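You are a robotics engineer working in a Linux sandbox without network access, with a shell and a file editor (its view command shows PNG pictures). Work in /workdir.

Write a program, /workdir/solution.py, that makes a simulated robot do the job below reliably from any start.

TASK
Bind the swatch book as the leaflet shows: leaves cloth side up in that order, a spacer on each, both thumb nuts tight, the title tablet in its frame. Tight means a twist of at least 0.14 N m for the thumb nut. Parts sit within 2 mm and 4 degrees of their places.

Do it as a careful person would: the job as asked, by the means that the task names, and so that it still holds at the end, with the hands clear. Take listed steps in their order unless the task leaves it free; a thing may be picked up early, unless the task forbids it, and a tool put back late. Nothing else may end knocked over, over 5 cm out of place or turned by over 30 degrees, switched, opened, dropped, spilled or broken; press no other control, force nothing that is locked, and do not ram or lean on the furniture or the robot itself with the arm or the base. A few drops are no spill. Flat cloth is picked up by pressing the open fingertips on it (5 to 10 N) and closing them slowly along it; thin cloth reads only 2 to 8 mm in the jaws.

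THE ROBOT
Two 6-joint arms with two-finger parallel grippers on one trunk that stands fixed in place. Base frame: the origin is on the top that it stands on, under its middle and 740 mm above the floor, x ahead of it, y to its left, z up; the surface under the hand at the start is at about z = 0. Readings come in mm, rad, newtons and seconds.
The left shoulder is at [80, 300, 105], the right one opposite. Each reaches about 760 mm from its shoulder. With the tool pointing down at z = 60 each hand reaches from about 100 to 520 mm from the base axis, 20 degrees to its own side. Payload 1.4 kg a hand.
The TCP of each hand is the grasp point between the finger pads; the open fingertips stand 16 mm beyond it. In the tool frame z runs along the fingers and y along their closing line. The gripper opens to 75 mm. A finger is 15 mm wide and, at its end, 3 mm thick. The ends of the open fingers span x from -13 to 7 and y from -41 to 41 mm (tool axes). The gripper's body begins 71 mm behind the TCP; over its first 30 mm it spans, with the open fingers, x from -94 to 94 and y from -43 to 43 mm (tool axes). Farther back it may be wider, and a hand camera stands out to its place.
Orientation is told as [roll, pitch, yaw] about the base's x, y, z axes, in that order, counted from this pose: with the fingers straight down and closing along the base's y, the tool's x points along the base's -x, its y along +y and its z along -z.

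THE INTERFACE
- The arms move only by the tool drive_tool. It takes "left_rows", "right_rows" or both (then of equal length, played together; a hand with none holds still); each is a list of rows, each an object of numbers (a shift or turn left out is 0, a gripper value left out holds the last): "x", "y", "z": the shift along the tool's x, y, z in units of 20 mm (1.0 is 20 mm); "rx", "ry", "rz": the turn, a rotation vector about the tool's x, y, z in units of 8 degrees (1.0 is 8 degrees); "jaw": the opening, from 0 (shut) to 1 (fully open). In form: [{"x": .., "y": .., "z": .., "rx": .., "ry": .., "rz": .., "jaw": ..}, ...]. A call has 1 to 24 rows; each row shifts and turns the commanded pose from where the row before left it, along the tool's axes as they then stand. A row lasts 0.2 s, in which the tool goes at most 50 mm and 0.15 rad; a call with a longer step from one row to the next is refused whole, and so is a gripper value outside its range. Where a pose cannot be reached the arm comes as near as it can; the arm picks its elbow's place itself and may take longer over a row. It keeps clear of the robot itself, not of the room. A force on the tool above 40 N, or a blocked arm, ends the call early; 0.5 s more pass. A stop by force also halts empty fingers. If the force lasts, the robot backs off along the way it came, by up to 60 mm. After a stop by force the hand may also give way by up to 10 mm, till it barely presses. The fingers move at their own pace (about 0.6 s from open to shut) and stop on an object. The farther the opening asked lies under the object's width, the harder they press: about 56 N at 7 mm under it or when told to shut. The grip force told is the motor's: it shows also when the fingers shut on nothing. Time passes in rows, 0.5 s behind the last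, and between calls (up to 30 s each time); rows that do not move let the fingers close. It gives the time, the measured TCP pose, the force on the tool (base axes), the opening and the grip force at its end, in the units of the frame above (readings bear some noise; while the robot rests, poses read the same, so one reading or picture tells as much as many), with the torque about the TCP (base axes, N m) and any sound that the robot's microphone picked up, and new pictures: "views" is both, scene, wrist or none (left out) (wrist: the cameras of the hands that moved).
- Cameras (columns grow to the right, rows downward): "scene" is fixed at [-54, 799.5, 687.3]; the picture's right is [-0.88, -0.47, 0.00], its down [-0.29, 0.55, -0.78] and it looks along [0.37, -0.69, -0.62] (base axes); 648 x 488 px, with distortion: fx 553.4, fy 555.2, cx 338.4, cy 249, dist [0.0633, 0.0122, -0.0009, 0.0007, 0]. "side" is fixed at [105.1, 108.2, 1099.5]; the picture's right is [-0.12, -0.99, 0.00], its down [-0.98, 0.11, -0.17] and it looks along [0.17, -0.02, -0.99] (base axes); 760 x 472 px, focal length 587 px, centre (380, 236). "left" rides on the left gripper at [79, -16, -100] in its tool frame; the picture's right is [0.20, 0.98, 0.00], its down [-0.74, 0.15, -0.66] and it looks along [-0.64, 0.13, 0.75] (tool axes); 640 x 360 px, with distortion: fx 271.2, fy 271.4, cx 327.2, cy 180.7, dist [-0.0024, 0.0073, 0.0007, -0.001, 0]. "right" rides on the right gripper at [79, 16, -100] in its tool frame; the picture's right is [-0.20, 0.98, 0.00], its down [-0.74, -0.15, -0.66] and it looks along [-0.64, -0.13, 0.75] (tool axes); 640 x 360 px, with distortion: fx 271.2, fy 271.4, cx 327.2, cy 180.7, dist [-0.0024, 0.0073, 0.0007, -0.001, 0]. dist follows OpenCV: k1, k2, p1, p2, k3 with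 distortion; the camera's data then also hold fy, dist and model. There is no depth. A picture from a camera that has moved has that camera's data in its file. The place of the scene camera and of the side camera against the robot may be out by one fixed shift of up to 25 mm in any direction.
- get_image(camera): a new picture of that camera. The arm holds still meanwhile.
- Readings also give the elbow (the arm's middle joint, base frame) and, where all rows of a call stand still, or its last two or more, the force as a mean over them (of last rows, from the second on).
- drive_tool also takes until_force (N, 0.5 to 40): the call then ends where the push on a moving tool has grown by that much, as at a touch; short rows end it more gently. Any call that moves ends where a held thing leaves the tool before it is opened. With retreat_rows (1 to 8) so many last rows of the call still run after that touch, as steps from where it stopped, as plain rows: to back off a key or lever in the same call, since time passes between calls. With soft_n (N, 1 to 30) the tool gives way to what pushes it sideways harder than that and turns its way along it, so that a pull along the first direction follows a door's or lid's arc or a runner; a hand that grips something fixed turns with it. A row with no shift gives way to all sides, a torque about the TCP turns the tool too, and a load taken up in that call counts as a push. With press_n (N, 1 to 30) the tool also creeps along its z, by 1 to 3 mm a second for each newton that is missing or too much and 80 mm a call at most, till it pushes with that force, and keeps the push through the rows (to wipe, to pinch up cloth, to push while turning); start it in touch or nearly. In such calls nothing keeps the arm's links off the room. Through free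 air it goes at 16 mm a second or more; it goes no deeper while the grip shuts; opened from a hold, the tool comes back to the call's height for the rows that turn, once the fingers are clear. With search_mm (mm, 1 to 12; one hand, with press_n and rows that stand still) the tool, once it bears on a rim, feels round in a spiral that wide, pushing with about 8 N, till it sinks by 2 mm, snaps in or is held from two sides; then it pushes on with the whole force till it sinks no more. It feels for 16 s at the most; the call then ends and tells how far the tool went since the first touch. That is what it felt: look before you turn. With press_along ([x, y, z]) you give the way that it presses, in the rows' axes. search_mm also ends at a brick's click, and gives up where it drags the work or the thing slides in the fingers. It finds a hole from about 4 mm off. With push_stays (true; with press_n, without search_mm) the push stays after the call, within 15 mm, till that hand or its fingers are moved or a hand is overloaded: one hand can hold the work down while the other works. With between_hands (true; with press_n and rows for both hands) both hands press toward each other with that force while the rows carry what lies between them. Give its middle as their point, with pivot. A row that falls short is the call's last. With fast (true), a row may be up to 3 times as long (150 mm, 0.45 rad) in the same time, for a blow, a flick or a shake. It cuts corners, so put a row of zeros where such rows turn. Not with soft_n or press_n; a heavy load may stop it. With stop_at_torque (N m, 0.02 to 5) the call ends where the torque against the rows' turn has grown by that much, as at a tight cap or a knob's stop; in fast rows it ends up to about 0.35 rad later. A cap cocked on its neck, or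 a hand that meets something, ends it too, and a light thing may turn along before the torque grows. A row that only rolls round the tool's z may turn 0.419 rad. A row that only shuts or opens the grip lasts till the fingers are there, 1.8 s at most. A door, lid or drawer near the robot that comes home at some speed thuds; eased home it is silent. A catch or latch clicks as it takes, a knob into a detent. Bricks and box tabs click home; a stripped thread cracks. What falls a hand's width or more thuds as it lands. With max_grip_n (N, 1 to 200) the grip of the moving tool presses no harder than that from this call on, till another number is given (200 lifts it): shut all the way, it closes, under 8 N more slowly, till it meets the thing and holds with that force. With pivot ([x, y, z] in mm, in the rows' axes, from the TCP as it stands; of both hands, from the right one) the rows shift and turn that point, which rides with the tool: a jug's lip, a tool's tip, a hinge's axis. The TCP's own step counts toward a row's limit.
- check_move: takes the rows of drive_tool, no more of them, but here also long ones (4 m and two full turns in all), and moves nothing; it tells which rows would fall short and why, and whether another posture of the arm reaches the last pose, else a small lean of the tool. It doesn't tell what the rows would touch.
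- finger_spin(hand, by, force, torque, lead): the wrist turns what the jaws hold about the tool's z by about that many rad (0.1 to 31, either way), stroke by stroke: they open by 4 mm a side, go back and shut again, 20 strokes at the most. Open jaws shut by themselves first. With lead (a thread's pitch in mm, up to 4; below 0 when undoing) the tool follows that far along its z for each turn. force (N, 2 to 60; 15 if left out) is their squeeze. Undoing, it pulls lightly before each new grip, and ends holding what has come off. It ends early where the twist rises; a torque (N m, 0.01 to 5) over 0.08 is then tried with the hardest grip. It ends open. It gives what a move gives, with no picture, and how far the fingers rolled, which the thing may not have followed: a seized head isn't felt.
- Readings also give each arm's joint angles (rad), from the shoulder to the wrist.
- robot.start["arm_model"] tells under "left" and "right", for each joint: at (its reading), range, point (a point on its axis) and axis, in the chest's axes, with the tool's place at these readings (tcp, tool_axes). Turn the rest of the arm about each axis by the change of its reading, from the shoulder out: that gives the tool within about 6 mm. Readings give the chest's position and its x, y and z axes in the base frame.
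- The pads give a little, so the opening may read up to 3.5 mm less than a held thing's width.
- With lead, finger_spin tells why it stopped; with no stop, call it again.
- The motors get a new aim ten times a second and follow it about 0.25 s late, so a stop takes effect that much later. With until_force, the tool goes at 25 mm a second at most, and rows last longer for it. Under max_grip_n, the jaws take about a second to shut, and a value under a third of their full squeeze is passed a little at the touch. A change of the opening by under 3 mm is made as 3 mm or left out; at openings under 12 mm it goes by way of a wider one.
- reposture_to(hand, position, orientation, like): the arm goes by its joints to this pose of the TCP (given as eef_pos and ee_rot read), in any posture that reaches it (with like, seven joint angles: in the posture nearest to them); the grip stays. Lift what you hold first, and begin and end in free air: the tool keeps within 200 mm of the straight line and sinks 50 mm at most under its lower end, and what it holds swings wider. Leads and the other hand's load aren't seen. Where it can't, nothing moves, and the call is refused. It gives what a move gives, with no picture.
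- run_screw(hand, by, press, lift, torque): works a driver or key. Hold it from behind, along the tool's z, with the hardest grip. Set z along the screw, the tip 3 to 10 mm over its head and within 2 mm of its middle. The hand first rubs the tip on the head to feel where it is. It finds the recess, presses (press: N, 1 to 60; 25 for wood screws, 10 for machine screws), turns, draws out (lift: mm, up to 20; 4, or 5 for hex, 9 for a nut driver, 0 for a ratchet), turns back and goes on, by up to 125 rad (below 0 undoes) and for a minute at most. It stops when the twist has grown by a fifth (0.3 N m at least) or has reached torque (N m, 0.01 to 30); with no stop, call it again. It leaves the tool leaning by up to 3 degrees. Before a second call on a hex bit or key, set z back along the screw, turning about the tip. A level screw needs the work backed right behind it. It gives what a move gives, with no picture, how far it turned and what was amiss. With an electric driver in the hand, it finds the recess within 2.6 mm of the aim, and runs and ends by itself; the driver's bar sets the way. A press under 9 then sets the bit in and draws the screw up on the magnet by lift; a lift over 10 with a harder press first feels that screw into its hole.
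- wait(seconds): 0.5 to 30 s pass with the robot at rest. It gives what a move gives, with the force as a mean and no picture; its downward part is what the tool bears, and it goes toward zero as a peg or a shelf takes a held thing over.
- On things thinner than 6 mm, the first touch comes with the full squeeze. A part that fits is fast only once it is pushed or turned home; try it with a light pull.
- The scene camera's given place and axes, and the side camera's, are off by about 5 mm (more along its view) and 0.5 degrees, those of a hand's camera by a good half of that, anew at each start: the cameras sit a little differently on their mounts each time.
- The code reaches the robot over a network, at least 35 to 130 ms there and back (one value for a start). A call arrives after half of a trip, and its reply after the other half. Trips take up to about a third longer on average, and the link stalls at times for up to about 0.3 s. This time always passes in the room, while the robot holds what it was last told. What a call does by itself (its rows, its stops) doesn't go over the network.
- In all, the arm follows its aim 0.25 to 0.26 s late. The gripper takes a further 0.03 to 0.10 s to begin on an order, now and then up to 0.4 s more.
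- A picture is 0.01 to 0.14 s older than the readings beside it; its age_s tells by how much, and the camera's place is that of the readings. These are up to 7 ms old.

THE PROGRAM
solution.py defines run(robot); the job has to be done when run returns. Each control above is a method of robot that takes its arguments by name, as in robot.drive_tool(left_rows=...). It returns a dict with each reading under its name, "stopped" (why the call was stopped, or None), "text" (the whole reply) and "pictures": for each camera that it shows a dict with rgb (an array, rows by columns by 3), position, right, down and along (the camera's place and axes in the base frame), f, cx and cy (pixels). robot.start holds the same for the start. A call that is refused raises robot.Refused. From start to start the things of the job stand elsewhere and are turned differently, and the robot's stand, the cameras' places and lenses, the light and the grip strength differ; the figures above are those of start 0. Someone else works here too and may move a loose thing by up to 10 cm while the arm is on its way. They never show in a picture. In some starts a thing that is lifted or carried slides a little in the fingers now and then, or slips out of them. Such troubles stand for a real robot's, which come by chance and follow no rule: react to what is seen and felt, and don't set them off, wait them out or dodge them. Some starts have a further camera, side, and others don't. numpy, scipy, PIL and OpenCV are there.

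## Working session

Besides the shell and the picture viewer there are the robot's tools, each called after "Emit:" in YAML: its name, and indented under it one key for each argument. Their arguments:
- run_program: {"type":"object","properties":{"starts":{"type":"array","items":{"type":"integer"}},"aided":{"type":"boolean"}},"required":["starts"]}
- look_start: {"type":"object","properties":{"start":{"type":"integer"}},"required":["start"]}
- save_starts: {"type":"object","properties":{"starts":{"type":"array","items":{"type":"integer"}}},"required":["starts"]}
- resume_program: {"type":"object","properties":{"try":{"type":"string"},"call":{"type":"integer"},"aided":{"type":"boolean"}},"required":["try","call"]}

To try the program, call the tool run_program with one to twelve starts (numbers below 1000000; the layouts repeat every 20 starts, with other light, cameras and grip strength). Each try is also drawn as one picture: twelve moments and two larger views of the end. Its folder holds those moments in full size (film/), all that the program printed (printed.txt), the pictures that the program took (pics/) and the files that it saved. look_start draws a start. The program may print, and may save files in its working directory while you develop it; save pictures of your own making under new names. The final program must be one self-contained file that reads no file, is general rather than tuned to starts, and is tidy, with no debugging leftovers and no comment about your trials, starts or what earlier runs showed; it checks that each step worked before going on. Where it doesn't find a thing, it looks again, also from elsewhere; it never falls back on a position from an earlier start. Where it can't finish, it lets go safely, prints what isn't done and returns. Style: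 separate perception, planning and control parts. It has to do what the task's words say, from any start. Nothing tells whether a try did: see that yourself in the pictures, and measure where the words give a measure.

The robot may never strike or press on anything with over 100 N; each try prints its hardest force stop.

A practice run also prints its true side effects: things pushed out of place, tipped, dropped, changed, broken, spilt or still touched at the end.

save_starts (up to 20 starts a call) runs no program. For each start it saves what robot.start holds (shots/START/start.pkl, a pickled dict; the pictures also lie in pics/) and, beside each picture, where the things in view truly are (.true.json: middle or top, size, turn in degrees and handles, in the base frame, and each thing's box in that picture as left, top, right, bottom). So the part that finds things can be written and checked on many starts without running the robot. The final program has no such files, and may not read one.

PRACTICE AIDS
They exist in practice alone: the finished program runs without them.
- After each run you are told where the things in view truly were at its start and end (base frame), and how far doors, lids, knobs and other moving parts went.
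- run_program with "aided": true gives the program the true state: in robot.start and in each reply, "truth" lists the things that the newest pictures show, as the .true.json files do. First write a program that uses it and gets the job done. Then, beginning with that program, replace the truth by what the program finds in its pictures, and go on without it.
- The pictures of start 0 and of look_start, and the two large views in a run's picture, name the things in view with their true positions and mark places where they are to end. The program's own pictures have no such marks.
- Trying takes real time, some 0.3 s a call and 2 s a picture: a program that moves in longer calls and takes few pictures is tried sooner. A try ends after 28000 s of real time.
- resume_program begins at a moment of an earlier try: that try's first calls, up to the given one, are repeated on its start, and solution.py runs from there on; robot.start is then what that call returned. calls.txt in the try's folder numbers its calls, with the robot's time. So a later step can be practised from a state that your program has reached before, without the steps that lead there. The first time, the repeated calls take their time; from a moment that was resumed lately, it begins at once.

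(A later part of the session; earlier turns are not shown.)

```bash
cd /workdir && ls -la . src dev runs && wc -l src/*.py && cat src/0_geometry.py src/1_shapes.py
```

```text
.:
total 80
drwxr-xr-x  9 agent agent  4096 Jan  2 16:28 .
drwxr-xr-x 22 root  root   4096 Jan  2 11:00 ..
-rw-r--r--  1 agent agent   309 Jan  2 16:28 build.py
drwxr-xr-x  2 agent agent  4096 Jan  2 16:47 dev
drwxr-xr-x  2 agent agent  4096 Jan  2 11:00 pics
drwxr-xr-x 12 agent agent  4096 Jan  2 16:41 runs
drwxr-xr-x 22 agent agent  4096 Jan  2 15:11 shots
-rw-r--r--  1 agent agent 35189 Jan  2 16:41 solution.py
drwxr-xr-x  2 agent agent  4096 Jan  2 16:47 src
drwxr-xr-x  3 agent agent  4096 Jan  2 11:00 start0
-rw-r--r--  1 agent agent   763 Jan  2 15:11 tab.py
drwxr-xr-x  2 agent agent  4096 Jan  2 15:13 v

dev:
total 62888
drwxr-xr-x 2 agent agent     4096 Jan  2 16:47 .
drwxr-xr-x 9 agent agent     4096 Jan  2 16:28 ..
-rw-r--r-- 1 agent agent 32111202 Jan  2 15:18 C0.pkl
-rw-r--r-- 1 agent agent 32113957 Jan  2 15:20 C1.pkl
-rw-r--r-- 1 agent agent     6766 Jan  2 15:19 ba.py
-rw-r--r-- 1 agent agent     1672 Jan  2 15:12 base.py
-rw-r--r-- 1 agent agent     2236 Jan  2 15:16 cal.py
-rw-r--r-- 1 agent agent     1366 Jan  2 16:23 f1.py
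-rw-r--r-- 1 agent agent     5488 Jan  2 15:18 fit0.py
-rw-r--r-- 1 agent agent      824 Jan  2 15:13 grid.py
-rw-r--r-- 1 agent agent      974 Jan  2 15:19 kin0.py
-rw-r--r-- 1 agent agent     1567 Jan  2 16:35 logproxy.py
-rw-r--r-- 1 agent agent     4583 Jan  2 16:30 shapeba.py
-rw-r--r-- 1 agent agent    46114 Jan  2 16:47 sol.py
-rw-r--r-- 1 agent agent      919 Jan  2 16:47 stub.py
-rw-r--r-- 1 agent agent      365 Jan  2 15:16 t1.py
-rw-r--r-- 1 agent agent      877 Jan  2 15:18 t2.py
-rw-r--r-- 1 agent agent      778 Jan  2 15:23 t3.py
-rw-r--r-- 1 agent agent      635 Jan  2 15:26 t4.py
-rw-r--r-- 1 agent agent     1312 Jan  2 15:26 t5.py
-rw-r--r-- 1 agent agent      614 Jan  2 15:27 t6.py
-rw-r--r-- 1 agent agent      775 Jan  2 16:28 u1.py
-rw-r--r-- 1 agent agent     3848 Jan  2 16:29 u2.py
-rw-r--r-- 1 agent agent     4599 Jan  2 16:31 u3.py
-rw-r--r-- 1 agent agent     1299 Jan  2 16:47 u4.py
-rw-r--r-- 1 agent agent     1702 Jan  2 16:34 util.py
-rw-r--r-- 1 agent agent     3991 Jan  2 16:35 x1.py
-rw-r--r-- 1 agent agent      718 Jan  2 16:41 x2.py

runs:
total 48
drwxr-xr-x 12 agent agent 4096 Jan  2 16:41 .
drwxr-xr-x  9 agent agent 4096 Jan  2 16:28 ..
drwxr-xr-x  3 agent agent 4096 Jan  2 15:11 002_start1
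drwxr-xr-x  4 agent agent 4096 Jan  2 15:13 003_start0
drwxr-xr-x  4 agent agent 4096 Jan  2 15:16 004_start0
drwxr-xr-x  4 agent agent 4096 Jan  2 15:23 005_start0
drwxr-xr-x  4 agent agent 4096 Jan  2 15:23 005_start1
drwxr-xr-x  4 agent agent 4096 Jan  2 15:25 006_start10
drwxr-xr-x  4 agent agent 4096 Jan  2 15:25 006_start12
drwxr-xr-x  4 agent agent 4096 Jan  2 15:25 006_start3
drwxr-xr-x  4 agent agent 4096 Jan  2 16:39 007_start0
drwxr-xr-x  4 agent agent 4096 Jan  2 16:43 008_start0

src:
total 64
drwxr-xr-x 2 agent agent  4096 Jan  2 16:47 .
drwxr-xr-x 9 agent agent  4096 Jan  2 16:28 ..
-rw-r--r-- 1 agent agent  2813 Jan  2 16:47 0_geometry.py
-rw-r--r-- 1 agent agent  7642 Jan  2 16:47 1_shapes.py
-rw-r--r-- 1 agent agent 13496 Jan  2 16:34 2_edges.py
-rw-r--r-- 1 agent agent  3546 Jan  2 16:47 3_scene.py
-rw-r--r-- 1 agent agent  5599 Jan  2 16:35 4_kinematics.py
-rw-r--r-- 1 agent agent  7676 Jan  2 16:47 5_planner.py
-rw-r--r-- 1 agent agent  5342 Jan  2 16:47 6_arm.py
   95 src/0_geometry.py
  178 src/1_shapes.py
  236 src/2_edges.py
   84 src/3_scene.py
  106 src/4_kinematics.py
  150 src/5_planner.py
  119 src/6_arm.py
  968 total
"""Binds the swatch book: leaves and spacers in the leaflet's order, front cover, thumb nuts, title tablet.

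Perception fits edge models of the parts to the pictures of the hand cameras; every fit also tells where the
camera truly is, which calibrates the arms. Planning chooses grips, views and hand-over spots. Control moves
the arms and checks each step. Lengths are in mm and angles in rad; poses are 4 x 4 matrices.
"""
import copy
import functools
import itertools

import cv2
import numpy as np
from scipy.ndimage import gaussian_filter1d
from scipy.spatial import ConvexHull
from scipy.spatial.transform import Rotation


class Trouble(Exception):
    """A step did not work."""


# ======================================================================================================
# Geometry
# ======================================================================================================

DEG = np.pi / 180
UP = np.array([0.0, 0.0, 1.0])
FINGERS_DOWN = np.diag([-1.0, 1.0, -1.0])


def pose(rotation=np.eye(3), position=(0, 0, 0)):
    matrix = np.eye(4)
    matrix[:3, :3], matrix[:3, 3] = rotation, position
    return matrix


def turn(vector):
    return cv2.Rodrigues(np.array(vector, float))[0]


def turn_vector(rotation):
    return Rotation.from_matrix(rotation).as_rotvec()


def flat(x=0.0, y=0.0, z=0.0, yaw=0.0):
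    """The pose of something that lies level."""
    return pose(turn(UP * yaw), (x, y, z))


def tool_pose(position, yaw, lean=0.0):
    """Fingers down, the camera looking along yaw; lean swings the fingertips that way."""
    return pose(turn(UP * yaw) @ turn([0, -lean, 0]) @ FINGERS_DOWN, position)


def inverse(frame):
    return pose(frame[:3, :3].T, -frame[:3, :3].T @ frame[:3, 3])


def carry(frame, points):
    return np.asarray(points, float) @ frame[:3, :3].T + frame[:3, 3]


def shifted(frame, shift):
    return pose(frame[:3, :3], frame[:3, 3] + shift)


def nudged(frame, twist):
    """The frame shifted by twist[:3] and turned about its own origin by twist[3:], both in outer axes."""
    return pose(turn(twist[3:]) @ frame[:3, :3], frame[:3, 3] + twist[:3])


def twist_between(start, end):
    return np.r_[end[:3, 3] - start[:3, 3], turn_vector(end[:3, :3] @ start[:3, :3].T)]


def heading(frame):
    return np.arctan2(frame[1, 0], frame[0, 0])


def wrapped(angle):
    return (angle + np.pi) % (2 * np.pi) - np.pi


def length(vectors):
    return np.linalg.norm(vectors, axis=-1)


def unit(vectors):
    return vectors / np.maximum(length(vectors), 1e-9)[..., None]


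def spread(frame, shifts, degrees):
    """The covariance, in outer axes, of a twist with these deviations along the frame's own axes."""
    axes = np.kron(np.eye(2), frame[:3, :3])
    return axes @ np.diag(np.r_[shifts, np.multiply(degrees, DEG)] ** 2) @ axes.T


# ======================================================================================================
# Perception: what the things look like
# ======================================================================================================

# Typical RGB values of upward faces; only their ratios are used.
COLOURS = {
    "table": (105, 104, 100), "board": (140, 110, 74), "block": (96, 66, 42), "card": (215, 200, 155),
    "lining": (205, 175, 120), "spacer": (118, 108, 92), "cover": (38, 33, 28), "spine": (58, 55, 54),
    "brass": (125, 82, 14), "hole": (30, 24, 16), "finger": (26, 23, 20),
    "red": (135, 48, 45), "yellow": (175, 125, 38), "green": (45, 75, 38), "blue": (55, 80, 115),
    "purple": (100, 55, 100),
}
CLOTHS = ("red", "yellow", "green", "blue", "purple")

BOARD_TOP = 6.0
RISER_TOP = 14.0
BOARD_X, BOARD_Y = (-393.0, 507.0), (-124.9, 204.9)  # in the book's frame
POSTS = (-24.0, 24.0)  # along the book, whose origin lies midway between them
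POST_TOP = 44.0  # over the back cover's underside
FRAME_MIDDLE = 100.7
NUT_HEIGHT = 14.0
FINGERTIP = 16.0  # beyond the TCP
FULL_OPENING = 75.0


def ring(x, y, z, radius, count=16):
    angles = np.arange(count) * 2 * np.pi / count
    return np.c_[x + radius * np.cos(angles), y + radius * np.sin(angles), np.full(count, z)]


def closed(points):
    return np.stack([points, np.roll(points, -1, axis=0)], axis=1)


class Solid:
    """A convex piece of one colour. It hides what is behind it and, if sharp, offers its edges."""

    def __init__(self, corners, colour, sharp=True):
        self.corners, self.colour, self.sharp = np.array(corners, float), colour, sharp
        self.planes = np.unique(ConvexHull(self.corners).equations.round(6), axis=0)
        on_plane = np.abs(self.corners @ self.planes[:, :3].T + self.planes[:, 3]) < 1e-3
        pairs = [pair for pair in itertools.combinations(range(len(self.corners)), 2)
                 if (on_plane[pair[0]] & on_plane[pair[1]]).sum() == 2]
        self.segments = self.corners[np.array(pairs)]

    def edges(self, eye):
        return self.segments

    def skeleton(self):
        """Points along the edges, at most 8 mm apart."""
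        points = [np.linspace(start, end, int(length(end - start) / 8) + 2) for start, end in self.segments]
        return np.unique(np.vstack(points).round(3), axis=0)


class Cylinder(Solid):
    def __init__(self, x, radius, heights, colour):
        self.middle, self.radius, self.heights = np.array([x, 0.0, 0.0]), radius, heights
        self.rims = [ring(x, 0, z, radius, 24) for z in heights]
        super().__init__(np.vstack(self.rims), colour)

    def edges(self, eye):
        towards = (eye - self.middle)[:2]
        aside = np.arccos(min(1.0, self.radius / length(towards)))
        angles = np.arctan2(towards[1], towards[0]) + np.array([aside, -aside])
        flanks = [[self.middle + (self.radius * np.cos(a), self.radius * np.sin(a), z) for z in self.heights]
                  for a in angles]
        return np.vstack([flanks] + [closed(rim) for rim in self.rims])

    def skeleton(self):
        count = int((self.heights[1] - self.heights[0]) / 8) + 2
        return np.vstack([ring(self.middle[0], 0, z, self.radius, 12) for z in np.linspace(*self.heights, count)])


def box(xs, ys, zs, colour, sharp=True):
    """A half width may stand for ys."""
    ys = (-ys, ys) if np.isscalar(ys) else ys
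    return Solid(list(itertools.product(xs, ys, zs)), colour, sharp)


def holes(top):
    return [Cylinder(x, 3.45, (top - 0.1, top + 0.02), "hole") for x in POSTS]


def board_shape():
    shape = [box(BOARD_X, BOARD_Y, (0, BOARD_TOP), "board")]
    shape += [box(xs, ys, (BOARD_TOP, 9.5), "block")
              for xs in ((-23, 17.2), (97.1, 137)) for ys in ((28.7, 40.6), (-40.6, -28.7))]
    return shape + [box(xs, 20, (BOARD_TOP, 9.5), "block") for xs in ((-50.6, -38.7), (156.8, 168.6))]


def back_cover_shape():
    return [box((-37.9, 155.9), 27.85, (0, 4.4), "cover"), box((-34.2, 152.3), 25.15, (4.4, 4.5), "lining"),
            *[Cylinder(x, 2.9, (4.4, POST_TOP - 1), "brass") for x in POSTS]]


def leaf_shape(cloth):
    return [box((-38, 152), 27, (0, 2.5), "card"), box((53.3, 150.6), 25.5, (2.5, 5.5), cloth), *holes(2.5)]


def spacer_shape():
    return [box((-38, 38), 26.9, (0, 3), "spacer"), *holes(3)]


def front_cover_shape():
    bars = [((-34.6, 34.6), (11.6, 13.6)), ((-34.6, 34.6), (-13.6, -11.6)), ((-34.6, -32.6), 11.6),
            ((32.6, 34.6), 11.6)]
    return [box((-37.9, 38.5), 27.85, (0, 4.2), "spine"), box((38.5, 155.9), 27.85, (0, 4.2), "cover"),
            box((-35.6, 35.6), 14, (4.2, 5), "brass"), *holes(5),
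            *[box(np.add(xs, FRAME_MIDDLE), ys, (4.2, 7.2), "brass") for xs, ys in bars]]


def tablet_shape():
    return [box((-32, 32), 11, (0, 5), "card")]


def nut_shape():
    return [Cylinder(0, 7.0, (0, 6), "brass"), Cylinder(0, 11.0, (6, NUT_HEIGHT), "brass")]


# Sections of the finger on the tool's +y side with the jaws shut, from its tip up: z, then the x of its back
# and the y of its pad and of its outside. Its front, which faces the camera, lies at x = 6.9.
FINGER_SECTIONS = ((16.0, -5.2, -0.1, 2.7), (-10.4, -28.1, 0.7, 7.45), (-45.3, -59.4, 3.3, 21.85))


def hand_shape(opening):
    shape = [box((-20, 12), 42, (-90, -63), "finger", sharp=False)]
    for side in (1, -1):
        sections = [(np.array([(6.9, pad, z), (6.9, outside, z), (back, pad, z), (back, pad + 2.8, z)])
                     + (0, opening / 2, 0)) * (1, side, 1) for z, back, pad, outside in FINGER_SECTIONS]
        shape += [Solid(np.vstack(sections[k:k + 2]), "finger") for k in (0, 1)]
        shape.append(box((-60, 7), side * (opening / 2 + np.array([3, 24])), (-72, -45.3), "finger", sharp=False))
    return shape


class Body:
    """A rigid thing. slack holds how far it may be from its pose: mm along, and degrees about, its own axes."""

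    def __init__(self, name, shape, place, slack=None):
        self.name, self.shape, self.pose, self.slack = name, shape, place, slack
        self.held = False
        self.skeleton = np.vstack([solid.skeleton() for solid in shape])

    @property
    def position(self):
        return self.pose[:3, 3]

    def points(self):
        return carry(self.pose, self.skeleton)

    def distance(self, points):
        """A lower bound of each point's distance from the body; negative inside."""
        local = carry(inverse(self.pose), points)
        return np.min([(local @ solid.planes[:, :3].T + solid.planes[:, 3]).max(axis=-1) for solid in self.shape], axis=0)

    def at(self, place):
        """A copy at another place."""
        other = copy.copy(self)
        other.pose = place
        return other


class Part(Body):
    """A loose part. Its origin lies on its underside: between its holes, or else at its middle."""

    RESTING = ((1.0, 1.0, 0.15), (0.15, 0.15, 0.5))
    #        kind: how wide it is across the fingers, and how much it adds to the pile at the posts
    SIZES = {"leaf": (54, 2.5), "spacer": (54, 3.0), "front cover": (56, 5.0), "tablet": (22, 0), "nut": (22, 0)}

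    def __init__(self, kind, place, cloth=None):
        shapes = {"leaf": lambda: leaf_shape(cloth), "spacer": spacer_shape, "front cover": front_cover_shape,
                  "tablet": tablet_shape, "nut": nut_shape}
        super().__init__(f"{cloth} leaf" if cloth else kind, shapes[kind](), place, self.RESTING)
        self.kind, self.cloth = kind, cloth
        self.width, self.thickness = self.SIZES[kind]
        self.middle = (self.skeleton.min(axis=0) + self.skeleton.max(axis=0)) / 2
        self.fitted = False
```

```bash
cd /workdir && cat src/2_edges.py src/3_scene.py
```

```text
# ======================================================================================================
# Perception: fitting bodies and the camera to the edges in a picture
# ======================================================================================================

# Relative changes of R, G and B as brightness and two hues; shadows hardly change the hues.
OPPONENT = np.array([[1 / 3, 1 / 3, 1 / 3], [0.9, 0.0, -0.9], [-0.5, 1.0, -0.5]])
SIDE_LIGHT = (0.4, 0.9)  # how bright an upright face is in the shade and in the light
GAMMA = 1.7  # edges blur evenly in RGB values raised to this power


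class Picture:
    """A hand camera's picture. Its pose has x to the right, y down and z along the view."""

    def __init__(self, data, place):
        self.rgb = data["rgb"].astype(np.float32)
        self.focal = np.array([data["f"], data.get("fy", data["f"])])
        self.centre = np.array([data["cx"], data["cy"]])
        self.distortion = np.array(data.get("dist", np.zeros(5)), float)
        self.pose = place
        self.covered = np.zeros(self.rgb.shape[:2], np.uint8)

    @property
    def eye(self):
        return self.pose[:3, 3]

    def project(self, points):
        """Pixels of points; those behind the camera or far aside land outside the picture."""
        local = (points - self.eye) @ self.pose[:3, :3]
        depth = np.maximum(local[..., 2], 1e-3)
        x, y = np.clip(local[..., 0] / depth, -2, 2), np.clip(local[..., 1] / depth, -2, 2)
        k1, k2, p1, p2, k3 = self.distortion
        r2 = x * x + y * y
        gain = 1 + r2 * (k1 + r2 * (k2 + r2 * k3))
        bent = [x * gain + 2 * p1 * x * y + p2 * (r2 + 2 * x * x), y * gain + p1 * (r2 + 2 * y * y) + 2 * p2 * x * y]
        return np.stack(bent, axis=-1) * self.focal + self.centre

    def cover(self, body, margin):
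        """Marks the pixels that a body, the hand, takes up."""
        self.covered[:] = 0
        for solid in body.shape:
            outline = cv2.convexHull(self.project(carry(body.pose, solid.corners)).round().astype(np.int32))
            cv2.fillConvexPoly(self.covered, outline, 1)
        self.covered = cv2.dilate(self.covered, np.ones((2 * margin + 1,) * 2, np.uint8))

    def shows(self, pixels, border=3):
        size = np.array(self.covered.shape[::-1])
        inside = np.all((pixels >= border) & (pixels <= size - 1 - border), axis=-1)
        nearest = np.clip(pixels, 0, size - 1).astype(int)
        return inside & (self.covered[nearest[..., 1], nearest[..., 0]] == 0)

    def colours(self, pixels):
        """Colours at a two-dimensional array of pixels."""
        pixels = pixels.astype(np.float32)
        return cv2.remap(self.rgb, pixels[..., 0], pixels[..., 1], cv2.INTER_LINEAR, borderMode=cv2.BORDER_REPLICATE)


def cast_rays(bodies, eye, targets):
    """What the rays through the targets meet: the share of the way to it, its colour, and if that face is upright."""
    rays = targets - eye
    way = np.full(len(rays), np.inf)
    colour = np.tile(np.array(COLOURS["table"], float), (len(rays), 1))
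    upright = np.zeros(len(rays), bool)
    for body in bodies:
        local_eye, local_rays = carry(inverse(body.pose), eye), rays @ body.pose[:3, :3]
        for solid in body.shape:
            normals = solid.planes[:, :3]
            speed = local_rays @ normals.T
            crossing = -(normals @ local_eye + solid.planes[:, 3]) / np.where(speed == 0, 1e-12, speed)
            entries = np.where(speed < 0, crossing, -np.inf)
            entry, leave = entries.max(axis=1), np.where(speed >= 0, crossing, np.inf).min(axis=1)
            hit = (entry > 0) & (entry < leave) & (entry < way)
            way[hit], colour[hit] = entry[hit], COLOURS[solid.colour]
            upright[hit] = (normals @ body.pose[2, :3])[entries[hit].argmax(axis=1)] < 0.5
    return way, colour, upright


def edge_points(picture, body, spacing, farthest):
    """Points on a body's edges, about spacing pixels apart, and the edges' directions there."""
    eye = carry(inverse(body.pose), picture.eye)
    segments = carry(body.pose, np.vstack([solid.edges(eye) for solid in body.shape if solid.sharp]))
    spans = segments[:, 1] - segments[:, 0]
    sizes = length(spans)
    counts = np.where(sizes < 4, 1, sizes - 2).astype(int) * (sizes > 0.7)
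    index = np.repeat(np.arange(len(segments)), counts)
    along = np.arange(len(index)) - np.repeat(np.cumsum(counts) - counts / 2 - 0.5, counts)
    directions = unit(spans)[index]
    points = segments.mean(axis=1)[index] + along[:, None] * directions
    pixels = picture.project(points)
    steps = np.minimum(length(np.diff(pixels, axis=0, prepend=pixels[:1])), spacing)
    keep = np.diff(np.cumsum(steps) // spacing, prepend=-1) > 0
    keep &= picture.shows(pixels) & (length(points - picture.eye) < farthest)
    return points[keep], directions[keep]


class Outline:
    """Visible points on the edges of some bodies, with the colour step that each should show."""

    def __init__(self, picture, bodies, scene, spacing=5, farthest=600):
        self.picture = picture
        found = [edge_points(picture, body, spacing, farthest) for body in bodies]
        owner = np.concatenate([np.full(len(points), k) for k, (points, _) in enumerate(found)])
        points, directions = (np.vstack(column) for column in zip(*found))
        distance = length(points - picture.eye)
        aside = unit(np.cross(points - picture.eye, directions)) * (0.8 * distance / picture.focal[0])[:, None]
        way, colour, upright = (value.reshape(3, len(points), *value.shape[1:]) for value in
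                                cast_rays(scene, picture.eye, np.vstack([points, points + aside, points - aside])))
        steps = []
        for light in SIDE_LIGHT:
            _, ahead, behind = colour * np.where(upright, light, 1.0)[..., None]
            steps.append((ahead - behind) / ((ahead + behind) / 2 + 8) @ OPPONENT.T)
        steps = np.stack(steps, axis=1)
        keep = ((1 - way[0]) * distance < 0.15) & (length(steps).max(axis=1) > 0.12)
        self.points, self.owner, self.steps = points[keep], owner[keep], steps[keep]
        self.pixels = picture.project(self.points)
        slopes = np.stack([picture.project(self.points + 0.01 * axis) - self.pixels for axis in np.eye(3)], 1) / 0.01
        self.tangents = unit(np.einsum("nij,ni->nj", slopes, directions[keep]))
        self.normals = self.tangents[:, ::-1] * (-1, 1)
        self.normals *= np.sign(np.einsum("nij,ni,nj->n", slopes, aside[keep], self.normals))[:, None]
        self.gains = np.einsum("nij,nj->ni", slopes, self.normals)

    def motion(self, origin):
        """How far each point moves across its edge, in pixels, for a twist about origin."""
        return np.hstack([self.gains, np.cross(self.points - origin, self.gains)])

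    def evidence(self, reach, step):
        """Offsets across the edges, and how much of the expected colour step is seen at each."""
        offsets = np.arange(-reach - 3, reach + 3 + step / 2, step)
        line = self.pixels[:, None] + offsets[:, None] * self.normals[:, None]
        profile = np.mean([self.picture.colours(line + k * self.tangents[:, None]) for k in (-2, -1, 0, 1, 2)], axis=0)
        profile = (profile + 8) ** GAMMA
        slope = gaussian_filter1d(profile, 0.7 / step, axis=1, order=1) / step / GAMMA
        seen = slope / gaussian_filter1d(profile, 3 / step, axis=1) @ OPPONENT.T / 0.36
        sizes = np.maximum(length(self.steps), 0.25)
        share = (np.einsum("nsc,nhc->nsh", seen, unit(self.steps)) / np.minimum(sizes, 0.8)[:, None]).max(axis=2)
        keep = np.abs(offsets) <= reach + 1e-6
        return offsets[keep], (share * self.picture.shows(line, border=1))[:, keep]

    def matches(self, reach):
        """The offset of the nearest good edge at each point, and whether there is one."""
        offsets, share = self.evidence(reach, 0.5)
        peaks = (share[:, 1:-1] >= share[:, :-2]) & (share[:, 1:-1] > share[:, 2:])
        merit = peaks * np.minimum(share[:, 1:-1], 1) * np.exp(-0.5 * (offsets[1:-1] / (0.6 * reach)) ** 2)
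        best, rows = merit.argmax(axis=1) + 1, np.arange(len(share))
        before, peak, after = share[rows, best - 1], share[rows, best], share[rows, best + 1]
        offset = offsets[best] + 0.25 * (before - after) / np.minimum(before - 2 * peak + after, -1e-6)
        found = (peak > 0.25) & peaks[rows, best - 1]
        return np.where(found, offset, 0.0), found


def search_twist(outline, motion, covariance, rng):
    """The twist that lays the outline on the most edges, by drawing ever closer samples from the prior."""
    width = np.percentile(np.sqrt(np.einsum("ni,ij,nj->n", motion, covariance, motion)), 75)
    reach = int(np.clip(3 * width + 2, 4, 45))
    _, share = outline.evidence(reach, 1.0)
    share = np.pad(np.clip(2 * share - 0.2, 0, 1), ((0, 0), (1, 1)))
    rows, information = np.arange(len(share)), np.linalg.inv(covariance)
    mean, scatter = np.zeros(6), covariance * 1.5
    for blur in np.geomspace(max(width / 3, 0.8), 0.6, int(5 + min(width, 7))):
        smooth = gaussian_filter1d(share, blur, axis=1, mode="constant") * np.sqrt(blur)
        twists = mean + rng.standard_normal((1500, 6)) @ np.linalg.cholesky(scatter + 1e-5 * covariance).T
        columns = np.clip((twists @ motion.T + reach + 1.5).astype(int), 0, share.shape[1] - 1)
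        score = smooth[rows, columns].sum(axis=1) - 0.4 * np.einsum("ki,ij,kj->k", twists, information, twists)
        best = twists[np.argsort(-score)[:40]]
        mean, scatter = best.mean(axis=0), np.cov(best.T) * 1.6
    return mean


class Fit:
    """Moves a picture's camera and the bodies with slack till their edges agree with the picture."""

    def __init__(self, picture, covariance, bodies, scene=None):
        self.picture, self.bodies, self.scene = picture, bodies, scene or bodies
        self.rng = np.random.default_rng(0)
        self.camera_prior = picture.pose, covariance
        self.priors = {body: (self.own_pose(body), spread(body.pose, *body.slack)) for body in bodies if body.slack}
        self.covariance = covariance
        self.support, self.count = {}, {}

    def own_pose(self, body):
        """A held body's prior rides with the camera."""
        return inverse(self.picture.pose) @ body.pose if body.held else body.pose

    def prior_pose(self, body):
        return self.picture.pose @ self.priors[body][0] if body.held else self.priors[body][0]

    def move_camera(self, twist):
        before = self.picture.pose
        self.picture.pose = nudged(before, twist)
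        for body in self.scene:
            if body.held:
                body.pose = self.picture.pose @ inverse(before) @ body.pose

    def search_camera(self, landmarks, scale=1.0):
        outline = Outline(self.picture, landmarks, self.scene, spacing=8)
        if len(outline.points) >= 15:
            motion = -outline.motion(self.picture.eye)
            self.move_camera(search_twist(outline, motion, self.camera_prior[1] * scale ** 2, self.rng))

    def search_body(self, body, scale=1.0):
        outline = Outline(self.picture, [body], self.scene)
        if len(outline.points) >= 8:
            motion = outline.motion(body.position)
            body.pose = nudged(body.pose, search_twist(outline, motion, self.priors[body][1] * scale ** 2, self.rng))

    def refine(self, reaches=(3.0, 2.0, 2.0)):
        """Robust Gauss-Newton steps on all poses together. Notes the share of each body's edges that was seen."""
        free = list(self.priors)
        held = np.array([body.held for body in self.bodies])
        prior = np.zeros((6 + 6 * len(free),) * 2)
        for k, covariance in enumerate([self.camera_prior[1]] + [self.priors[body][1] for body in free]):
            prior[6 * k:6 * k + 6, 6 * k:6 * k + 6] = np.linalg.inv(covariance)
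        self.support, self.count = dict.fromkeys(self.bodies, 0.0), dict.fromkeys(self.bodies, 0)
        for reach in reaches:
            outline = Outline(self.picture, self.bodies, self.scene)
            if len(outline.points) == 0:
                return
            offset, found = outline.matches(reach)
            owned = {body: outline.owner == k for k, body in enumerate(self.bodies)}
            motion = np.hstack([-outline.motion(self.picture.eye) * ~held[outline.owner, None]]
                               + [outline.motion(body.position) * owned[body][:, None] for body in free])
            pull = prior @ np.concatenate([twist_between(self.picture.pose, self.camera_prior[0])]
                                          + [twist_between(body.pose, self.prior_pose(body)) for body in free])
            step = np.zeros(len(prior))
            for scale in (1.5, 0.8, 0.5, 0.5):
                weight = found / (1 + ((offset - motion @ step) / scale) ** 2) / 0.8 ** 2
                information = motion.T @ (motion * weight[:, None]) + prior
                step = np.linalg.solve(information, motion.T @ (weight * offset) + pull)
            self.move_camera(step[:6])
            for k, body in enumerate(free, start=1):
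                body.pose = nudged(body.pose, step[6 * k:6 * k + 6])
            agrees = found & (np.abs(offset - motion @ step) < 1.0)
            self.count = {body: int(mine.sum()) for body, mine in owned.items()}
            self.support = {body: agrees[mine].sum() / max(mine.sum(), 1) for body, mine in owned.items()}
            self.covariance = np.linalg.inv(information)[:6, :6]


# ======================================================================================================
# Perception: the scene
# ======================================================================================================

SEEN = 0.5  # the share of a body's edges that has to show
NEAR = ((3.0, 3.0, 0.3), (0.3, 0.3, 2.5))
GRIPPED = ((0.6, 0.4, 0.6), (0.6, 0.5, 0.5))
SLIPPED = ((4.0, 1.0, 3.0), (3.0, 7.0, 2.0))


@functools.lru_cache(maxsize=None)
def hand_model(opening):
    return Body("hand", hand_shape(opening), np.eye(4))


class Scene:
    """What is known of the things on the table. The binding board anchors it."""

    def __init__(self):
        self.board = self.back_cover = None
        self.parts, self.fixtures = [], []

    def anchor(self, book):
        self.board = Body("board", board_shape(), book)
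        self.back_cover = Body("back cover", back_cover_shape(), shifted(book, UP * BOARD_TOP),
                               ((0.3, 0.3, 0.05), (0.05, 0.05, 0.15)))

    @property
    def bodies(self):
        return [self.board, self.back_cover] + self.parts

    def over_board(self, points, inset=0.0):
        x, y, _ = np.moveaxis(carry(inverse(self.board.pose), points), -1, 0)
        return (np.minimum(x - BOARD_X[0], BOARD_X[1] - x) > inset) & (np.minimum(y - BOARD_Y[0], BOARD_Y[1] - y) > inset)

    def floor(self, point):
        return BOARD_TOP * self.over_board(point)

    def look(self, arm):
        """Takes a picture, fixes the camera's place from it and measures what the arm holds."""
        data = arm.snapshot()
        camera, covariance = arm.calibration.expect(arm.joints, arm.mount)
        picture, tool = Picture(data, camera), camera @ inverse(arm.mount)
        picture.cover(hand_model(round(arm.opening)).at(tool), 3)
        if arm.load:
            arm.load.pose = tool @ arm.grip
            self.measure_load(picture, arm.load)
        poses = {body: body.pose for body in self.bodies if not body.held}
        fit = Fit(picture, covariance, list(poses), self.bodies)
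        fit.search_camera(list(poses))
        if np.trace(covariance[3:, 3:]) > DEG ** 2:
            fit.search_camera(list(poses), 0.3)
        fit.refine()
        for body, place in poses.items():
            body.pose = place
        arm.calibration.learn(arm.joints, arm.mount, picture.pose, fit.covariance)
        if arm.load:
            arm.grip = arm.mount @ inverse(picture.pose) @ arm.load.pose
        picture.fit = fit
        return picture

    def try_pose(self, picture, body, place, slack):
        """Fits one body from a guess; gives the share of its edges that then show, and its pose."""
        trial = body.at(place)
        trial.slack = slack
        fit = Fit(picture, np.eye(6) * 1e-10, [trial], [other for other in self.bodies if other is not body] + [trial])
        fit.search_body(trial)
        fit.refine()
        return fit.support[trial] * min(1.0, fit.count[trial] / 25), trial.pose

    def measure_load(self, picture, load):
        firm, slipped = (self.try_pose(picture, load, load.pose, slack) for slack in (GRIPPED, SLIPPED))
        load.support, place = slipped if slipped[0] > firm[0] + 0.1 else firm
        if load.support > SEEN:
            load.pose = place

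    def measure(self, picture, body, slack=NEAR):
        """Updates a body's pose if it shows near it."""
        body.support, place = self.try_pose(picture, body, body.pose, slack)
        if body.support > SEEN:
            body.pose = place
        return body.support > SEEN
```

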